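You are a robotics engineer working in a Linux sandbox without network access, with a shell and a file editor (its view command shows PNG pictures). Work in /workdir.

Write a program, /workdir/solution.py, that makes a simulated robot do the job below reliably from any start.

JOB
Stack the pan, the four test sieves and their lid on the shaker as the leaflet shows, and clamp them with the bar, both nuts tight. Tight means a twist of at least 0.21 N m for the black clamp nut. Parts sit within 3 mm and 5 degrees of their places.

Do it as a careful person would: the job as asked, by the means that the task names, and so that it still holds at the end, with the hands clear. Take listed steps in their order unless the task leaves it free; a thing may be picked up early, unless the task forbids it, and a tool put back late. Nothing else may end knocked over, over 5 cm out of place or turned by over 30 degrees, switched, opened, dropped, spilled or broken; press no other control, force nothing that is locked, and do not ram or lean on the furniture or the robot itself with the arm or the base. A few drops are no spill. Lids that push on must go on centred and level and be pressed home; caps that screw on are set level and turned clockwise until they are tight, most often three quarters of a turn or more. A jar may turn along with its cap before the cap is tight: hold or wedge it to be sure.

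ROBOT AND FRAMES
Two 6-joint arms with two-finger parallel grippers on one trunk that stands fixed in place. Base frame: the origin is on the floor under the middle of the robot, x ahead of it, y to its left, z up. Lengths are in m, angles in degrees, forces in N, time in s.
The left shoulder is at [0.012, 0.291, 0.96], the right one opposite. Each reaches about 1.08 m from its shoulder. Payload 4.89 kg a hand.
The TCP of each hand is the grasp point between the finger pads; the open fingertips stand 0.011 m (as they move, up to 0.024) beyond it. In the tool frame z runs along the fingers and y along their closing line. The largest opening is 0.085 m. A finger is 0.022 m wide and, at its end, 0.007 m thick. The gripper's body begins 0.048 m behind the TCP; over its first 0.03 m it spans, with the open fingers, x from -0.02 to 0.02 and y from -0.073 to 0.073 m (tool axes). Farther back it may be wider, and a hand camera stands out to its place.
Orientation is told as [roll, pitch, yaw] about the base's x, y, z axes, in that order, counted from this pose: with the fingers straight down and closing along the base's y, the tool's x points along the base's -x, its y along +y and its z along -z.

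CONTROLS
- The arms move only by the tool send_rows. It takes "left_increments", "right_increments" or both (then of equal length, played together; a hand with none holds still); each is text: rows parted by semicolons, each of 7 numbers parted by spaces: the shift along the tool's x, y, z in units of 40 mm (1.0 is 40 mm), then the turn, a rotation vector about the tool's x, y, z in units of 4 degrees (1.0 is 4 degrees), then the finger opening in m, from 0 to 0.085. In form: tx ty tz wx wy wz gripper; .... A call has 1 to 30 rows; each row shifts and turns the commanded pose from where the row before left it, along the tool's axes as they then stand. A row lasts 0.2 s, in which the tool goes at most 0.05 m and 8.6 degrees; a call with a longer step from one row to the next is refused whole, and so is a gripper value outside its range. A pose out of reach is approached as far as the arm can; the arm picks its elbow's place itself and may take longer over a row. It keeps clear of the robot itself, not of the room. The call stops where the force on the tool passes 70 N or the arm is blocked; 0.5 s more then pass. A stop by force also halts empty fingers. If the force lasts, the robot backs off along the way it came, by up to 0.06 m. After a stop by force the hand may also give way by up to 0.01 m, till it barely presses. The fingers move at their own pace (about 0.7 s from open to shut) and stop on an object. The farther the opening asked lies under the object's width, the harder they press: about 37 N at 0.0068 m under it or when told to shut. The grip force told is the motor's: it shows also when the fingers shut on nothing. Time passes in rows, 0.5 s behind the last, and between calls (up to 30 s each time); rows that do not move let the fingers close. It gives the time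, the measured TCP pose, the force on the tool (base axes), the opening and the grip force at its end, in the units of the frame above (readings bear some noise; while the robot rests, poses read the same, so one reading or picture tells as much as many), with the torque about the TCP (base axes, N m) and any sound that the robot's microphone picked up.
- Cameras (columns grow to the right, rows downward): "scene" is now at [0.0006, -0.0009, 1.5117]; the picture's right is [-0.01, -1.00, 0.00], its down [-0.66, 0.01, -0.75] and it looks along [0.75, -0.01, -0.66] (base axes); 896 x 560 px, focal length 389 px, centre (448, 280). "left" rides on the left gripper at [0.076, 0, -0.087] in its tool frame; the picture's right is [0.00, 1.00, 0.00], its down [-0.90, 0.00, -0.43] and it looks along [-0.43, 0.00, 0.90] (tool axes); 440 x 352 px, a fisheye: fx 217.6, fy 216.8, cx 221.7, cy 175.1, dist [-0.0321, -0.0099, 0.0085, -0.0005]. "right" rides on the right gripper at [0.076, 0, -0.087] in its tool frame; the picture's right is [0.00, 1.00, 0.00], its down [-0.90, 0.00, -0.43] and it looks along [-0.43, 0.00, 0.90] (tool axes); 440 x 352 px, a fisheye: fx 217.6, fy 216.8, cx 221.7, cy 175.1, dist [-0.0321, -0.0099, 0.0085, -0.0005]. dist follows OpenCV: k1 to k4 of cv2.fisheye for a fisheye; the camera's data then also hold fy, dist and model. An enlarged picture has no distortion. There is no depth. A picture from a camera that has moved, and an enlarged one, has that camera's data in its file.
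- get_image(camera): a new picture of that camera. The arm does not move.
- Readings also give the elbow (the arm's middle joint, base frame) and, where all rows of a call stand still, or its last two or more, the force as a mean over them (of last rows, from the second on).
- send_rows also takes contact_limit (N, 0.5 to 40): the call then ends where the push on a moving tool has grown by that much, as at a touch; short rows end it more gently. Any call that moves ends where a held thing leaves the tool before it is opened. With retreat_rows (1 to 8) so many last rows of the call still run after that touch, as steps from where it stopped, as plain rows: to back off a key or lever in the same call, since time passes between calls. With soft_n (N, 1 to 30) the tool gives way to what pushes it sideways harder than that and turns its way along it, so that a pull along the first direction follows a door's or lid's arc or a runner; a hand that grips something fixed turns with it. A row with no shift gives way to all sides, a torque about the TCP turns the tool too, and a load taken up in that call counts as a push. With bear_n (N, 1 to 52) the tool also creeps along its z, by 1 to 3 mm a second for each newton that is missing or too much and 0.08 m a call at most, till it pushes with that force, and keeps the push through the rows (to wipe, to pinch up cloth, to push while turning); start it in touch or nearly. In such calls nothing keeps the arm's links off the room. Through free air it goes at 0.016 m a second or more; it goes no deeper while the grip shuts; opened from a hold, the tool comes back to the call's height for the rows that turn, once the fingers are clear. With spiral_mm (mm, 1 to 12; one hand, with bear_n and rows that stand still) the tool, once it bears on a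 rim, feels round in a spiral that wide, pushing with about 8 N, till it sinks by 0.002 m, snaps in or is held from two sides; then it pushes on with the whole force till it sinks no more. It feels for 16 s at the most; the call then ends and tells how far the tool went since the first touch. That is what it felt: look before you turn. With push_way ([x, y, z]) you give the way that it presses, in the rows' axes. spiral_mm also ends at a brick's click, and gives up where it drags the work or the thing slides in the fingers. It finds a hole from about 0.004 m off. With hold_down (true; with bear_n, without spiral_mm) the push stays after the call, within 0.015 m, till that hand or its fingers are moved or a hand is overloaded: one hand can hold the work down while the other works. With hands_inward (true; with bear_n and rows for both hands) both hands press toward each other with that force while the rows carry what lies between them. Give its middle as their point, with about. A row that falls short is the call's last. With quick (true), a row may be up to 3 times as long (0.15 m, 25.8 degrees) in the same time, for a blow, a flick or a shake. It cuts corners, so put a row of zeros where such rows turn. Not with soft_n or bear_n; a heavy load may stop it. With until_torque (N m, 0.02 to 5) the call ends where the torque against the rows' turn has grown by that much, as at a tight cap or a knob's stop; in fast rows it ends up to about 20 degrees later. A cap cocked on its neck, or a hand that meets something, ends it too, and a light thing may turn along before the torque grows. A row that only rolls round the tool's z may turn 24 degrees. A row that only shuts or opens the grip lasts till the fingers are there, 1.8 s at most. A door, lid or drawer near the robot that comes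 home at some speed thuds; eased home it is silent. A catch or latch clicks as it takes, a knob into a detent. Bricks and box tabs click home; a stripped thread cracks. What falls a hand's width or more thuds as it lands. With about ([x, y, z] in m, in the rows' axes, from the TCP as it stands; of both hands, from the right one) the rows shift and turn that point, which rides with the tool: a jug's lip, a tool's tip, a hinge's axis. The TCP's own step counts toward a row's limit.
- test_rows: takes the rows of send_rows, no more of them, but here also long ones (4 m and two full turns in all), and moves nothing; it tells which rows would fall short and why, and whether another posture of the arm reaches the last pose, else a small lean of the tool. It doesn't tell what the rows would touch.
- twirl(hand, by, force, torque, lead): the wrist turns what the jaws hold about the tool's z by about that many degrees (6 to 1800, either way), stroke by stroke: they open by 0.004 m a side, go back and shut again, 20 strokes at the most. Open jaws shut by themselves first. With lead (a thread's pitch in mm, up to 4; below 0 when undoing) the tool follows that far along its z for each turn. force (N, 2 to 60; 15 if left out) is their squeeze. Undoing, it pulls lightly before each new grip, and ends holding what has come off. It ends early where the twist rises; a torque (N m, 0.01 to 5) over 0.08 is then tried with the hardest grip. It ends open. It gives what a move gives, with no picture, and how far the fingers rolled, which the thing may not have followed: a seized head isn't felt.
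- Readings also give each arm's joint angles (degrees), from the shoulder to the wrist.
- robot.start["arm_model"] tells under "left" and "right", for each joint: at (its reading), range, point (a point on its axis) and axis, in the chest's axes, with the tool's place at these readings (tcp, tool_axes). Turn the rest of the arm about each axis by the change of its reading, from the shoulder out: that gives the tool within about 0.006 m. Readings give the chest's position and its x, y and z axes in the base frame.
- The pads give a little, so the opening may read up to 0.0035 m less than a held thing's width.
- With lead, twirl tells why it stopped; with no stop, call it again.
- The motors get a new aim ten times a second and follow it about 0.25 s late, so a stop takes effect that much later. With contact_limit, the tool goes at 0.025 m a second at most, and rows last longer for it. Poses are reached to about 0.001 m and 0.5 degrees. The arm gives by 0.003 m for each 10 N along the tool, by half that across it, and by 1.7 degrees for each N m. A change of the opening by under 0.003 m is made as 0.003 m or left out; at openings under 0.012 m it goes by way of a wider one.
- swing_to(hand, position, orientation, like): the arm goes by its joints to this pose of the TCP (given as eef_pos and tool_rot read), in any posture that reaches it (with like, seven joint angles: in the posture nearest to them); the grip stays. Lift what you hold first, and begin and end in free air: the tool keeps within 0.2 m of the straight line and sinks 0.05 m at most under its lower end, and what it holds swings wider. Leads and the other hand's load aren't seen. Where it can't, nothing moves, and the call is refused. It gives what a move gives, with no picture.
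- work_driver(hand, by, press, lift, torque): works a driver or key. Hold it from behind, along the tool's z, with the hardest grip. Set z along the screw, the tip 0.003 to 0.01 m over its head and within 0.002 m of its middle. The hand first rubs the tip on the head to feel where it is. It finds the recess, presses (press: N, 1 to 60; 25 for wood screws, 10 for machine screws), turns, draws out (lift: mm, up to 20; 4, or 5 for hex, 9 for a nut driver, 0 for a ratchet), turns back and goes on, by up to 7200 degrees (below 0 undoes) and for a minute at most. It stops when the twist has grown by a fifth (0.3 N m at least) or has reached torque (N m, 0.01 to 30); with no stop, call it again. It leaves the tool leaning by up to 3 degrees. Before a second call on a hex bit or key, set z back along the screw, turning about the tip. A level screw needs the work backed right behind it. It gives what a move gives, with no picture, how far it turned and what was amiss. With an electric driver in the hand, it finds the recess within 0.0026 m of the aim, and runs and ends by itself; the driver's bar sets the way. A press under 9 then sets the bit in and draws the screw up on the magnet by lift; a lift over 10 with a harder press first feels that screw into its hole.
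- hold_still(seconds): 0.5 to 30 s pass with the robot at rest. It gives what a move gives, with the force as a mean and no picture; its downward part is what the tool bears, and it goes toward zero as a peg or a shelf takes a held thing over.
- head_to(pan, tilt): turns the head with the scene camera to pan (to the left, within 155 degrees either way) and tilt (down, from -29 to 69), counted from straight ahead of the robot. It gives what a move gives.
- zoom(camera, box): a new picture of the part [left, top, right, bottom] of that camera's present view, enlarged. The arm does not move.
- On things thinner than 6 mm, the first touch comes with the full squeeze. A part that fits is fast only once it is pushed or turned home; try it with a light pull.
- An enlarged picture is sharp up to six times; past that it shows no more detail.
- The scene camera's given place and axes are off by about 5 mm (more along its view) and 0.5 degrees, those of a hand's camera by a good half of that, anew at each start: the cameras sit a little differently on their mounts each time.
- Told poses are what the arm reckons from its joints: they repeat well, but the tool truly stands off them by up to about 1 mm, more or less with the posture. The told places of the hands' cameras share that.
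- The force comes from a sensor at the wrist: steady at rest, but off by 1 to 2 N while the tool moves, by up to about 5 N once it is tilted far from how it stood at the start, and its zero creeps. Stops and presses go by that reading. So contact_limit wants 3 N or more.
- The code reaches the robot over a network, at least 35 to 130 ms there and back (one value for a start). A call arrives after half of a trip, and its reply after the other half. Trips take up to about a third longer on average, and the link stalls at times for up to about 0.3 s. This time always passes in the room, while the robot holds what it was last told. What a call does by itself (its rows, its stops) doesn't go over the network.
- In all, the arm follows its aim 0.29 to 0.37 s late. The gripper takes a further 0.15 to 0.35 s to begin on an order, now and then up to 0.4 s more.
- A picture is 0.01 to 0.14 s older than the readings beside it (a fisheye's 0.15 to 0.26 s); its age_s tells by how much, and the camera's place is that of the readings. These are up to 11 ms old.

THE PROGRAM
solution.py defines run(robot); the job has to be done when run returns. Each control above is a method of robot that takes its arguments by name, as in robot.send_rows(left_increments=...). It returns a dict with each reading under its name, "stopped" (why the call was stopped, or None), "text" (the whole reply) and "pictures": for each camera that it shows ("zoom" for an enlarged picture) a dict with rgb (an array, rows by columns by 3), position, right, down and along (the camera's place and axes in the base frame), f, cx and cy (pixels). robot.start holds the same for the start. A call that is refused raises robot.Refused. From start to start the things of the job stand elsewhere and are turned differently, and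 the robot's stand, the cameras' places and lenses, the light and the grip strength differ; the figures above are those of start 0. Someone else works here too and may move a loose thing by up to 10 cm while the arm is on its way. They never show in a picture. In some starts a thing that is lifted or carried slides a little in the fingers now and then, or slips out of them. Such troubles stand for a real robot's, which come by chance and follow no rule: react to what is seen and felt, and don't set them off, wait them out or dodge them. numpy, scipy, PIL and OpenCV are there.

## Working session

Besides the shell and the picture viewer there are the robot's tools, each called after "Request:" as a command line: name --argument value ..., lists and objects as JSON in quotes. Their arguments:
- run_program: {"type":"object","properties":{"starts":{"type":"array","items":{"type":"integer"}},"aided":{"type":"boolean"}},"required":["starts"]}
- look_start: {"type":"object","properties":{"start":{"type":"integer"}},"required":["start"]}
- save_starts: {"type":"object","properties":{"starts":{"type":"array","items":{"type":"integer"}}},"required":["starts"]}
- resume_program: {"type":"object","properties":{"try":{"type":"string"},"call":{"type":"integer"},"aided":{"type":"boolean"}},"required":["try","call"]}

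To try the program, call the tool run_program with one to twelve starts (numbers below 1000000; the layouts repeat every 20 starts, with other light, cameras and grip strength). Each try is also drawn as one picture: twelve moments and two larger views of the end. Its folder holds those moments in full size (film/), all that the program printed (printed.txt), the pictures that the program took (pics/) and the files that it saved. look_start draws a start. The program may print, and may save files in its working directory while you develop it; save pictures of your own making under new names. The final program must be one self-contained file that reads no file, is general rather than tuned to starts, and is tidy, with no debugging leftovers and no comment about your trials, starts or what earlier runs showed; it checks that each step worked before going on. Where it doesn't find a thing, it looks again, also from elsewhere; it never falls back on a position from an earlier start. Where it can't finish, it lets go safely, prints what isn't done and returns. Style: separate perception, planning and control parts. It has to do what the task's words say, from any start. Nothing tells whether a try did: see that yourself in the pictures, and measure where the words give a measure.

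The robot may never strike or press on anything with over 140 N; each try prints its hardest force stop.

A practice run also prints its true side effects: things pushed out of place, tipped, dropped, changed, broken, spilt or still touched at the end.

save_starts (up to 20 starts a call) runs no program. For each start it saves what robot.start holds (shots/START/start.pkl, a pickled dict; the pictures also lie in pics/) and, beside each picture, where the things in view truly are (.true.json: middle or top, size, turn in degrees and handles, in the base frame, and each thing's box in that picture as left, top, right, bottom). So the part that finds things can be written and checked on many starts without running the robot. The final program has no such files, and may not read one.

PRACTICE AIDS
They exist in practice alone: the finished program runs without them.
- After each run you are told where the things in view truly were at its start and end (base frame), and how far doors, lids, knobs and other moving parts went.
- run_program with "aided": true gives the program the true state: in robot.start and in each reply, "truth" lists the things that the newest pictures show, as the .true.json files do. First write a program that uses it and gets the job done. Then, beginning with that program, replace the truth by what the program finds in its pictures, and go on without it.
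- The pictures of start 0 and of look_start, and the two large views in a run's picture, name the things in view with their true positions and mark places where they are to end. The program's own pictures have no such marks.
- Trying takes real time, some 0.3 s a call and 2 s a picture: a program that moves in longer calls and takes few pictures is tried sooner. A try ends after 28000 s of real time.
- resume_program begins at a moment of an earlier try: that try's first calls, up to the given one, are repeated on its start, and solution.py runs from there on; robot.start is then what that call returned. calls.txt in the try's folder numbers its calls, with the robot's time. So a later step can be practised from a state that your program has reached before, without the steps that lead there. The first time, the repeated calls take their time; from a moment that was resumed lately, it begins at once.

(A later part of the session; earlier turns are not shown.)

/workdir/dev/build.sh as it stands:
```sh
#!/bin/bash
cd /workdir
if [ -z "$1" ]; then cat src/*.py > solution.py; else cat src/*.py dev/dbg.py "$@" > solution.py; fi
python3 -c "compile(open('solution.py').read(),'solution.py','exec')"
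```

```bash
cd /workdir; cat src/e_job.py
```

```text
# ======================================================================================
# The job
# ======================================================================================

BENCH_MIDDLE, BENCH_HALF = (0.85, 0.03), (0.33, 0.62)
LIKELY_FROM_HEAD, LIKELY_FROM_HAND, LIKELY_LEANING, POSSIBLE = 0.75, 0.6, 0.7, 0.45
WELL_SUPPORTED = 0.4
RUN_DOWN = dict(zip(NUTS, (THREAD_RUN - 0.0006, THREAD_RUN - 0.0001)))
NEARLY_HOME = THREAD_RUN - 0.0025
FEELING_ROUND = np.vstack([np.zeros((2, 3)), 0.0015 * spokes(6), 0.003 * spokes(8)])
ATTEMPTS = 6


@dataclass
class Load:
    """A part in the hand: its pose in the tool frame, and where it was taken from."""

    name: str
    hold: Pose
    origin: Pose


class Bench:
    """What is known of the shaker and the parts."""

    def __init__(self):
        self.shaker = None
        self.loose, self.placed, self.thread_start, self.tight = {}, {}, {}, set()

    def solids(self, handling=None):
        """All obstacles; while a part is handled, the fingers may come close to it and to what bears it."""
        if self.shaker is None:
            return []
        solids = fixed_solids(self.shaker, handling is not None)
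        for name, pose in {**self.loose, **self.placed}.items():
            solids += part_solids(name, pose, name == handling or (handling is not None and name in self.placed))
        return solids

    def taken(self, but):
        """Where a loose part can't be."""
        others = [part_solids(name, pose)[0] for name, pose in {**self.loose, **self.placed}.items() if name != but]
        off_bench = Solid(self.shaker @ Pose(-0.5 * X + 0.3 * Z), (0.22, 0.9), 0, 0.6)
        return [*fixed_solids(self.shaker)[1:], off_bench, *others]

    def resting_height(self, name):
        kind = kind_of(name)
        return self.shaker.position[2] - PLATE_HEIGHT + kind.height + REST_HEIGHT * (kind is BAR)

    def lies_flat(self, name, pose):
        return pose.lean < max(3, kind_of(name).most_lean) and abs(pose.position[2] - self.resting_height(name)) < 0.007

    def on_shaker(self, pose):
        x, y, z = self.shaker.inward(pose.position)
        return np.hypot(x, y) < 0.11 and z > 0

    def open_spots(self):
        return self.shaker.outward([(-0.13, y, -PLATE_HEIGHT) for y in (-0.34, -0.26, 0.26, 0.34)])

    def seat_of(self, name):
        """A part of the stack goes onto the one beneath it, a trifle nearer to the shaker's axis."""
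        seat = self.shaker @ Pose(SEATS[name])
        if name in BENEATH:
            offset = self.placed[BENEATH[name]].position - self.shaker.outward(SEATS[BENEATH[name]])
            seat = seat.shifted(offset - np.clip(offset, -0.0003, 0.0003))
        return seat

    def undone(self):
        return [f"the {name} is not in place" for name in SEATS if name not in self.placed] + [
            f"the {name} is not tight" for name in NUTS if name not in self.tight
        ]


def seated(name, pose, seat):
    kind, (x, y, z) = kind_of(name), seat.inward(pose.position)
    return np.hypot(x, y) < 0.005 and -0.004 < z < kind.most_rise and pose.lean < kind.most_lean


class Job:
    """The steps of the work. One arm works at a time."""

    def __init__(self, robot):
        self.robot, self.bench = robot, Bench()
        self.arms = {hand: Arm(robot, hand) for hand in SIDE}
        self.scene = Camera(robot, "scene")
        self.arm, self.load, self.astray = self.arms["left"], None, set()

    # ---- the arms ----

    def park(self, arm):
        goal = Pose(np.array([0.5, 0.58 * SIDE[arm.name], 1.12]), FINGERS_DOWN)
        if np.linalg.norm(arm.aim.position - goal.position) > 0.02:
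            arm.travel(goal, self.bench.solids())

    def park_both(self):
        for arm in sorted(self.arms.values(), key=lambda arm: arm is not self.arm):
            self.park(arm)

    def send(self, hand, goal, opening):
        """Bring an empty hand to goal, with the other out of its way."""
        for arm in self.arms.values():
            if arm.name != hand:
                self.park(arm)
        self.arm = self.arms[hand]
        self.arm.opening = opening
        self.arm.travel(goal, self.bench.solids())

    # ---- looking ----

    def bench_from_head(self):
        self.park_both()
        self.scene.wide()
        corners = np.array([(x, y, 0) for x in (-0.9, 0.9) for y in (-0.05, 0.9)])
        middle = np.array([*BENCH_MIDDLE, BENCH_HEIGHT])
        views = [self.scene.enlarged(middle + corners * (*BENCH_HALF, 0) * (1, side, 1)) for side in (1, -1)]
        return Overhead(views, BENCH_MIDDLE, BENCH_HALF)

    def find_shaker(self):
        for pan, tilt in ((0, 42), (12, 48), (-12, 36)):
            self.robot.head_to(pan=pan, tilt=tilt)
            pose, likeness = self.bench_from_head().find("shaker", BENCH_HEIGHT + PLATE_HEIGHT)
            if likeness > LIKELY_FROM_HEAD:
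                self.bench.shaker = pose
                return
        raise Trouble("the shaker is not to be seen")

    def calibrate(self):
        """Look at the empty shaker from all round, to find it and how each hand's camera sits on its mount."""
        box = [(x, y, 0) for x in (-0.08, 0.08) for y in (-0.11, 0.11)] + [(0, y, ROD_LENGTH) for y in (-0.09, 0.09)]
        bench = self.bench
        from_head = bench.shaker
        for hand, arm in self.arms.items():
            views = []
            for yaw, tilt in ((80, -15), (20, 25), (-30, 10), (-90, 18)):
                target = bench.shaker.position + 0.03 * Z
                self.send(hand, viewpoint(hand, target, yaw * SIDE[hand], tilt, 0.33, bench.solids()), FULLY_OPEN)
                if bench.shaker is from_head:
                    bench.shaker = Overhead([arm.wide()], target[:2], (0.16, 0.19)).find("shaker", from_head.position[2])[0]
                views.append(arm.enlarged(bench.shaker.outward(box)))
            freedom = [0.003, 0.003, 0.0003, 0, 0, 1]
            fit = fit_outline(views, shaker_outline, bench.shaker, freedom, [0.003] * 3 + [0.3] * 3)
            if fit.support < WELL_SUPPORTED:
                raise Trouble(f"the {hand} camera does not make out the shaker")
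            arm.mount = fit.mount
            if hand == "left":
                bench.shaker = fit.pose
            else:
                arm.rebase(bench.shaker.position - fit.pose.position)
        self.scene.bias = self.scene.bias + (bench.shaker.position - from_head.position) * [1, 1, 0]

    def survey(self, missing=None):
        """Find from the head what is still to be placed; for a missing part, even a poor likeness is worth a look."""
        bench, overhead = self.bench, self.bench_from_head()
        known, bench.loose = bench.loose, {}
        for name in SEARCH_ORDER:
            if name not in bench.placed:
                pose, likeness = overhead.find(name, bench.resting_height(name), bench.taken(name))
                if likeness > (POSSIBLE if name == missing else LIKELY_FROM_HEAD):
                    bench.loose[name] = pose
        nuts = [name for name in NUTS if name in bench.loose]
        bench.loose.update(zip(nuts, sorted((bench.loose[name] for name in nuts), key=lambda pose: -pose.position[1])))
        bench.loose = {**known, **bench.loose}

    def measure(self, name, pose, *freedom, fitter=fit_part):
        """The pose of a part that lies near pose, from a close look."""
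        kind = kind_of(name)
        fit = fitter(self.arm.close_view(name, pose), kind, pose, *freedom)
        if fit.support < kind.least_support:
            raise Trouble(f"the {name} is not where it was expected")
        return fit.pose

    def overhead(self, near):
        return Overhead([self.arm.wide()], near.position[:2], (0.22, 0.22))

    def spot(self, name, near, likely=LIKELY_FROM_HAND):
        """The rough pose of a loose part that lies about level somewhere round the pose near."""
        bench = self.bench
        if bench.on_shaker(near):
            pose, likeness = self.overhead(near).find(name, near.position[2], within=0.04, favour=0.1)
        else:
            pose, likeness = self.overhead(near).find(name, bench.resting_height(name), bench.taken(name), favour=0.2)
        if likeness < likely:
            raise Trouble(f"the {name} is not where it was")
        return pose

    def sight_flat(self, name, near):
        """The pose of a part that lies flat round the pose near, where someone may have moved it."""
        return self.measure(name, self.spot(name, near), 0.0025, 0, 0.005 if name == "bar" else 0.001)

    def sight_fallen(self, name, near):
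        """The pose of a part that has fallen round the pose near."""
        if self.bench.on_shaker(near):
            return self.measure(name, self.spot(name, near), 0.0025, 3, 0.005)
        if name in NUTS:
            return self.measure(name, self.spot(FALLEN_NUT, near), fitter=fit_fallen_nut)
        return self.measure(name, self.spot(name, near, POSSIBLE), fitter=fit_leaning_part)

    def sight_leaning(self, name, near):
        """The pose of a part that has come to rest on other things round the pose near."""
        kind, taken = kind_of(name), self.bench.taken(name)
        floor = max(near.position[2] - kind.height - 0.02, self.bench.shaker.position[2] - PLATE_HEIGHT)
        pose, likeness = self.overhead(near).find_leaning(name, floor, taken)
        if likeness > LIKELY_LEANING:
            pose = self.measure(name, pose, fitter=fit_leaning_part)
            if not sunk_in(taken, kind, pose.position):
                return pose
        raise Trouble(f"the {name} is not to be seen")

    def places_to_search(self, name):
        """Where a part was last, then where the head sees it, then all over the bench."""
        bench = self.bench
        seat, height = bench.seat_of(name).position, bench.resting_height(name)
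        last = bench.loose.pop(name).position if name in bench.loose else np.array([*BENCH_MIDDLE, 0])
        if np.linalg.norm(last - seat) < 0.1:
            yield seat
        yield np.array([*last[:2], height])
        self.survey(name)
        if name in bench.loose:
            yield bench.loose.pop(name).position
        spots = [np.array([x, y, height]) for x in (0.7, 0.95) for y in (-0.45, -0.2, 0.25, 0.5)]
        yield from sorted(spots, key=lambda spot: np.linalg.norm(spot - last))

    def search(self, name):
        """Find a part; where it lies oddly, make sure from a second point of view."""
        bench = self.bench
        for place in self.places_to_search(name):
            for sight in (self.sight_fallen, self.sight_leaning):
                with suppress(Trouble):
                    self.send(*lookout(place, bench.solids()), FULLY_OPEN)
                    pose = sight(name, Pose(place))
                    if not bench.lies_flat(name, pose) and not seated(name, pose, bench.seat_of(name)):
                        self.send(*lookout(pose.position, bench.solids(), tilt=-20), FULLY_OPEN)
                        pose = self.measure(name, pose, 0.002, 2)
                    bench.loose[name] = pose
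                    return
        raise Trouble(f"the {name} is nowhere to be seen")

    def sight_seat(self, name, grip):
        """Measure a seat from where the part will be held over it: the camera's errors then cancel."""
        bench, kind = self.bench, kind_of(name)
        seat = spun(bench.seat_of(name), grip.seat_yaw)
        if bench.on_shaker(bench.loose[name]):
            return seat
        self.send(grip.hand, (seat @ grip.grasp).shifted(kind.hover * Z), kind.opening)
        if name in BENEATH:
            beneath = BENEATH[name]
            bench.placed[beneath] = self.measure(beneath, bench.placed[beneath], 0.0015, 0.5)
            return spun(bench.seat_of(name), grip.seat_yaw)
        if kind is RING:
            outline, marks, size = shaker_outline, [0 * Z], 0.08
        else:
            sides = (1, -1) if kind is BAR else (np.sign(SEATS[name][1]),)
            outline, marks, size = rod_tips_outline, [side * ROD_OFFSET * Y + ROD_LENGTH * Z for side in sides], 0.02
        views = [self.arm.enlarged(bench.shaker.outward(mark + size * spokes(16))) for mark in marks]
        freedom = [0.0012, 0.0012, 0.0003 if kind is NUT else 0.001, 0, 0, 0.3 * (kind is BAR)]
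        fit = fit_outline(views, outline, bench.shaker, freedom)
        return fit.pose @ bench.shaker.inverse() @ seat if fit.support > WELL_SUPPORTED else seat

    # ---- moving parts ----

    def approach(self, name):
        """Bring a hand over a loose part; give the part's pose, the hand's pose on it, and the seat."""
        bench, kind = self.bench, kind_of(name)
        sighted_for = seat = None
        for _ in range(4):
            before = bench.loose[name]
            grip = easiest([plan_grip(name, before, bench.seat_of(name), bench.solids(name))], f"take the {name} to its place")
            if sighted_for != (grip.hand, grip.seat_yaw, *grip.grasp.position):
                sighted_for, seat = (grip.hand, grip.seat_yaw, *grip.grasp.position), self.sight_seat(name, grip)
            self.send(grip.hand, (spun(before, grip.pick_yaw) @ grip.grasp).shifted(APPROACH * before.up), kind.opening)
            flat = bench.lies_flat(name, before)
            part = bench.loose[name] = self.sight_flat(name, before) if flat else self.measure(name, before, 0.002, 2)
            turn = wrapped(part.yaw - grip.pick_yaw, 180) if kind is BAR else 0
            part = spun(part, grip.pick_yaw + turn)
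            goal = part @ grip.grasp
            clear = np.isfinite(strain_of(grip.hand, [goal], bench.solids(name), kind.opening)[0])
            if clear and abs(turn) < 8 and np.linalg.norm(part.position - before.position) < 0.012:
                return part, goal, seat
        raise Trouble(f"the {name} does not stay put")

    def pick(self, name, part, goal, up):
        """Come down on a part against the direction up, grip it at goal and lift it."""
        arm = self.arm
        stopped = arm.straight(goal.shifted(0.033 * up), step=0.008, rest=0, contact_limit=6)
        if stopped or arm.straight(goal, step=0.005, contact_limit=6):
            raise Trouble(f"the fingers met something on their way to the {name}")
        arm.set_opening(0)
        if not arm.holds(kind_of(name)):
            raise Trouble(f"the fingers missed the {name}")
        self.load = Load(name, arm.pose.inverse() @ part, part)
        del self.bench.loose[name]
        arm.straight(goal.shifted(APPROACH * Z), step=0.012)

    def check_load(self):
        """See that the part is still held, and how it sits in the fingers; give its pose."""
        arm, load = self.arm, self.load
        if not arm.holds(kind_of(load.name)):
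            raise Trouble(f"the {load.name} has slipped out of the fingers")
        pose = self.measure(load.name, arm.pose @ load.hold, fitter=fit_held_part)
        load.hold = arm.pose.inverse() @ pose
        return pose

    def carry(self, place, height):
        """Bring the held part to height over place."""
        load = self.load
        goal = (place @ load.hold.inverse()).shifted(height * Z)
        self.arm.travel(goal, self.bench.solids(), load_balls(load.name, load.hold))

    def set_down(self, goal, height):
        """Lower the hand from height over goal till the held part rests; give the part's pose."""
        self.arm.straight(goal.shifted(height * Z), step=0.002, turn=1)
        self.arm.straight(goal.shifted(-0.003 * Z), step=0.002, contact_limit=8)
        return self.check_load()

    def lower(self, name, seat):
        """Set the held part into its seat; while it catches on an edge, try again a little aside."""
        hover = kind_of(name).hover
        for offset in FEELING_ROUND:
            self.check_load()
            goal = seat.shifted(offset) @ self.load.hold.inverse()
            if seated(name, self.set_down(goal, hover - 0.004), seat):
                return goal
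            self.arm.straight(goal.shifted(hover * Z), step=0.004)
        raise Trouble(f"the {name} does not go into its seat")

    def centre(self, goal):
        """Move a held part of the stack onto the shaker's axis, so that the play between the parts does not add up."""
        pose = self.arm.pose @ self.load.hold
        for _ in range(2):
            miss = (self.bench.shaker.position - pose.position) * [1, 1, 0]
            if np.linalg.norm(miss) > 0.001:
                goal = goal.shifted(0.8 * miss)
                pose = self.set_down(goal, 0.003)

    def release(self):
        """Let go of the held part and draw the hand up; the part counts as loose."""
        arm, load, self.load = self.arm, self.load, None
        self.bench.loose[load.name] = arm.pose @ load.hold
        arm.ease()
        arm.set_opening(kind_of(load.name).opening)
        arm.rise(APPROACH, rest=2)

    def drag_bar(self):
        bench = self.bench
        drag = plan_drag(bench.loose["bar"], bench.seat_of("bar"), bench.solids("bar"))
        self.send(drag.hand, drag.start.shifted(APPROACH * Z), 0)
        arm = self.arm
        if not arm.straight(drag.start, step=0.004, contact_limit=6):
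            arm.straight(drag.end, step=0.005, contact_limit=12)
            bench.loose["bar"] = bench.loose["bar"].shifted(arm.pose.position - drag.start.position)
        arm.rise(APPROACH, rest=2)

    def tip_nut(self, name):
        bench, nut = self.bench, self.bench.loose[name]
        tipping = plan_tipping(nut, bench.open_spots(), bench.solids(name))
        self.send(tipping.hand, tipping.start.shifted(APPROACH * Z), NUT.opening)
        seen = self.measure(name, nut, 0.002, 2)
        self.pick(name, seen, tipping.start.shifted(nut_middle(seen) - nut_middle(nut)), Z)
        self.arm.travel(tipping.end.shifted(APPROACH * Z), bench.solids(), load_balls(name, self.load.hold))
        self.arm.straight(tipping.end.shifted(-0.001 * Z), step=0.004, contact_limit=6)
        self.release()

    def recover(self, name):
        """Find a part that has gone astray, and bring it into a position from which it can be taken to its seat."""
        bench = self.bench
        for _ in range(4):
            self.search(name)
            pose = bench.loose[name]
            on_bench = pose.position[2] < bench.shaker.position[2]
            if name in NUTS and pose.lean > 45:
                self.tip_nut(name)
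            elif name == "bar" and on_bench and plan_grip(name, pose, bench.seat_of(name), bench.solids(name)).cost > AWKWARD:
                self.drag_bar()
            else:
                return
        raise Trouble(f"the {name} lies so that it cannot be taken")

    def install(self, name):
        """Bring a part to its seat."""
        bench = self.bench
        if name in self.astray or name not in bench.loose:
            self.recover(name)
        self.astray.add(name)
        seat = bench.seat_of(name)
        if not seated(name, bench.loose[name], seat):
            part, goal, seat = self.approach(name)
            self.pick(name, part, goal, part.up)
            self.check_load()
            self.carry(seat, kind_of(name).hover)
            goal = self.lower(name, seat)
            if name in STACK:
                self.centre(goal)
            elif name == "bar":
                self.arm.work_down()
            self.release()
            bench.loose[name] = self.measure(name, bench.loose[name], 0.001, 2, 0.002)
            if not seated(name, bench.loose[name], seat):
                raise Trouble(f"the {name} did not stay in its seat")
        pose = bench.loose.pop(name)
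        bench.placed[name] = Pose(np.array([*pose.position[:2], bench.seat_of(name).position[2]])) if name in NUTS else pose

    def withdraw(self, name):
        """After a mishap: set down what is held, open the fingers and draw the hand up."""
        arm, load = self.arm, self.load
        if load:
            if arm.holds(kind_of(name)):
                with suppress(Trouble):
                    arm.rise(0.02)
                    self.carry(load.origin, APPROACH)
            if arm.holds(kind_of(name)):
                drop = (arm.pose @ load.hold).position[2] - self.bench.resting_height(name) + 0.005
                arm.straight(arm.aim.shifted(-drop * Z), step=0.004, contact_limit=8)
            self.release()
        elif name:
            arm.set_opening(max(arm.opening, kind_of(name).opening))
            arm.rise(0.03)

    # ---- the clamp ----

    @contextmanager
    def spanner_on(self, name):
        """Put a hand round a nut that is on its rod, and take it away afterwards."""
        bench = self.bench
        strokes = plan_strokes(bench.placed[name], bench.solids(name))
        spanner = Spanner(self.arms[strokes.hand], bench.placed[name], strokes)
        self.send(strokes.hand, spanner.pose_at(0).shifted(0.03 * Z), Spanner.OPEN)
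        if self.arm.straight(spanner.pose_at(0), step=0.005, contact_limit=8):
            raise Trouble(f"the fingers met something on their way to the {name}")
        try:
            yield spanner
        finally:
            bench.placed[name] = Pose(spanner.centre)
        self.arm.rise(0.03, rest=2)

    def descent(self, name, spanner):
        """How far a nut has come down its thread, by comparing with the first look at it."""
        spanner.swing(0)
        height = self.measure(name, Pose(spanner.centre), 0.001, 0, 0.002).position[2]
        return self.bench.thread_start.setdefault(name, height) - height

    def run_down(self, name):
        """Screw a nut down till it is just short of the bar: one nut alone would tip the bar."""
        with self.spanner_on(name) as spanner:
            descent = self.descent(name, spanner)
            for _ in range(2):
                if RUN_DOWN[name] - descent > 0.0008:
                    spanner.centre[2] = self.bench.seat_of(name).position[2] - descent
                    spanner.run_down(RUN_DOWN[name] - descent)
                    descent = self.descent(name, spanner)
            if descent < NEARLY_HOME:
                raise Trouble(f"the {name} does not run down its thread")

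    def tighten(self, name):
        self.bench.tight.discard(name)
        with self.spanner_on(name) as spanner:
            twist = spanner.tighten()
            if twist < 1.05 * TIGHT:
                raise Trouble(f"the {name} stands a twist of only {twist:.2f} N m")
            if self.descent(name, spanner) < NEARLY_HOME:
                raise Trouble(f"the {name} stands too high")
        self.bench.tight.add(name)
        print(f"the {name} stands a twist of {twist:.2f} N m")

    # ---- the whole ----

    def attempt(self, step, name=None):
        """Do a step; after a mishap, withdraw and do it again."""
        for _ in range(ATTEMPTS):
            try:
                return step(name) if name else step()
            except (Trouble, self.robot.Refused) as trouble:
                print(f"{trouble}; trying again")
                self.withdraw(name)
        raise Trouble(f"{ATTEMPTS} attempts have failed")

    def do(self):
        for step in (self.find_shaker, self.calibrate, self.survey):
            self.attempt(step)
        for name in SEATS:
            self.attempt(self.install, name)
            if name in NUTS:
                self.attempt(self.run_down, name)
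        for name in (*NUTS, NUTS[0]):
            self.attempt(self.tighten, name)


def run(robot):
    job = Job(robot)
    for part_of_job in (job.do, job.park_both):
        try:
            part_of_job()
        except (Trouble, robot.Refused) as trouble:
            print(f"Giving up: {trouble}")
    print("; ".join(job.bench.undone()) or "The stack is clamped.")
```

```bash
cd /workdir; dev/build.sh dev/drop.py; cat dev/landed.sh; ls runs | tail -5
```

```text
grep -H LANDED runs/$1_*/log.txt | sed 's/runs\///; s/\/log.txt:LANDED//' | grep -v "tilt 0 \[0.74,"; grep LANDED runs/$1_*/log.txt | wc -l
041_start108
041_start109
041_start110
041_start111
041_start112
```

Request:
run_program --starts '[100,101,103,104]' --aided true

```text
start 100: the program ran to its end; ended at 1096 s after 530 calls; force stops 0; side effects: sv bar was dropped, not set down; sv red was dropped, not set down; sv lid was dropped, not set down; picture: runs/042_start100/film.png
truly, at the start (base frame, m): steel catch pan middle [0.812, -0.174, 0.756], turned -88.0 degrees; blue test sieve middle [0.943, 0.441, 0.756], turned -90.0 degrees; green test sieve middle [0.849, -0.339, 0.756], turned -100.0 degrees; yellow test sieve middle [0.695, 0.302, 0.756], turned -99.0 degrees; red test sieve middle [0.927, 0.305, 0.756], turned -97.0 degrees; sieve lid middle [0.994, -0.167, 0.757], turned -74.0 degrees; clamp bar middle [0.696, 0.059, 0.758], turned -107.0 degrees; black clamp nut middle [0.795, 0.263, 0.748], turned 6.0 degrees; black clamp nut middle [0.655, -0.09, 0.748], turned 26.0 degrees; bar rest middle [0.696, 0.059, 0.746], turned -107.0 degrees
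truly, at the end (base frame, m): steel catch pan middle [0.876, 0.05, 0.81], turned -79.0 degrees; blue test sieve middle [0.875, 0.05, 0.835], turned -82.0 degrees; green test sieve middle [0.875, 0.05, 0.86], turned -95.0 degrees; yellow test sieve middle [0.875, 0.05, 0.885], turned -128.0 degrees; red test sieve middle [0.875, 0.05, 0.91], turned -101.0 degrees; sieve lid middle [0.874, 0.05, 0.936], turned -78.0 degrees; clamp bar middle [0.875, 0.051, 0.934], turned -90.0 degrees; black clamp nut middle [0.875, 0.124, 0.955], turned 169.0 degrees; black clamp nut middle [0.875, -0.024, 0.955], turned 29.0 degrees
the pan is nowhere to be seen; trying again
the lid has slipped out of the fingers; trying again
the right hand did not get there: stopped in row 5 (right ha
the nut left is not tight; the nut right is not tight

start 101: the program ran to its end; ended at 511 s after 262 calls; force stops 0; side effects: none; picture: runs/042_start101/film.png
truly, at the start (base frame, m): steel catch pan middle [0.8, -0.167, 0.756], turned -79.0 degrees; blue test sieve middle [0.916, 0.447, 0.756], turned -108.0 degrees; green test sieve middle [0.883, -0.35, 0.756], turned -120.0 degrees; yellow test sieve middle [0.696, 0.401, 0.756], turned -71.0 degrees; red test sieve middle [0.929, 0.255, 0.756], turned -86.0 degrees; sieve lid middle [1.041, -0.139, 0.757], turned -92.0 degrees; clamp bar middle [0.721, 0.031, 0.758], turned -69.0 degrees; black clamp nut middle [0.72, 0.186, 0.748], turned 24.0 degrees; black clamp nut middle [0.702, -0.133, 0.748], turned -7.0 degrees; bar rest middle [0.721, 0.031, 0.746], turned -69.0 degrees
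truly, at the end (base frame, m): 
the pan is not where it was; trying again
the red is not where it was; trying again
the red is not where it was expected; trying again
the red is not where it was expected; trying again
the red is not where it was; trying again
Giving up: 5 attempts have failed
the red is not in place; the lid is not in place; the bar is

start 103: the program ran to its end; ended at 1051 s after 519 calls; force stops 0; side effects: none; picture: runs/042_start103/film.png
truly, at the start (base frame, m): steel catch pan middle [0.803, -0.167, 0.756], turned -88.0 degrees; blue test sieve middle [0.919, 0.414, 0.756], turned -96.0 degrees; green test sieve middle [0.859, -0.299, 0.756], turned -88.0 degrees; yellow test sieve middle [0.723, 0.318, 0.756], turned -94.0 degrees; red test sieve middle [0.89, 0.273, 0.756], turned -100.0 degrees; sieve lid middle [1.028, -0.076, 0.757], turned -112.0 degrees; clamp bar middle [0.682, 0.056, 0.758], turned -103.0 degrees; black clamp nut middle [0.76, 0.19, 0.748], turned -29.0 degrees; black clamp nut middle [0.662, -0.112, 0.748], turned -18.0 degrees; bar rest middle [0.682, 0.056, 0.746], turned -103.0 degrees
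truly, at the end (base frame, m): steel catch pan middle [0.875, 0.05, 0.81], turned -83.0 degrees; blue test sieve middle [0.876, 0.05, 0.835], turned -97.0 degrees; green test sieve middle [0.875, 0.05, 0.86], turned -86.0 degrees; yellow test sieve middle [0.875, 0.05, 0.885], turned -93.0 degrees; red test sieve middle [0.876, 0.05, 0.91], turned -101.0 degrees; sieve lid middle [0.996, -0.079, 0.778], turned -106.0 degrees; clamp bar middle [0.682, 0.056, 0.758], turned -103.0 degrees; black clamp nut middle [0.769, 0.176, 0.748], turned 50.0 degrees; black clamp nut middle [0.662, -0.112, 0.748], turned -18.0 degrees
the pan has slipped out of the fingers; trying again
the left hand did not get there: stopped in row 4 (left hand
the lid is nowhere to be seen; trying again
the lid is nowhere to be seen; trying again
the lid is nowhere to be seen; trying again
the lid is nowhere to be seen; trying again
Giving up: 5 attempts have failed
the lid is not in place; the bar is not in place; the nut le

start 104: the program ran to its end; ended at 1175 s after 609 calls; force stops 0; side effects: sv nut0 on the floor; picture: runs/042_start104/film.png
truly, at the start (base frame, m): steel catch pan middle [0.794, -0.172, 0.756], turned -99.0 degrees; blue test sieve middle [0.929, 0.448, 0.756], turned -89.0 degrees; green test sieve middle [0.927, -0.33, 0.756], turned -110.0 degrees; yellow test sieve middle [0.722, 0.31, 0.756], turned -97.0 degrees; red test sieve middle [0.879, 0.296, 0.756], turned -74.0 degrees; sieve lid middle [0.99, -0.155, 0.757], turned -115.0 degrees; clamp bar middle [0.702, 0.061, 0.758], turned -73.0 degrees; black clamp nut middle [0.658, 0.209, 0.748], turned -8.0 degrees; black clamp nut middle [0.674, -0.139, 0.748], turned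 -10.0 degrees; bar rest middle [0.702, 0.061, 0.746], turned -73.0 degrees
truly, at the end (base frame, m): steel catch pan middle [0.875, 0.05, 0.81], turned -117.0 degrees; blue test sieve middle [0.875, 0.05, 0.835], turned -84.0 degrees; green test sieve middle [0.875, 0.049, 0.86], turned -106.0 degrees; yellow test sieve middle [0.875, 0.05, 0.885], turned -100.0 degrees; red test sieve middle [0.876, 0.051, 0.91], turned -79.0 degrees; sieve lid middle [0.875, 0.051, 0.936], turned -117.0 degrees; clamp bar middle [0.875, 0.051, 0.934], turned -90.0 degrees; black clamp nut middle [0.674, -0.139, 0.748], turned -10.0 degrees
the nut left is nowhere to be seen; trying again
the nut left is nowhere to be seen; trying again
the nut left is nowhere to be seen; trying again
the nut left is nowhere to be seen; trying again
Giving up: 5 attempts have failed
the nut left is not in place; the nut right is not in place;
```

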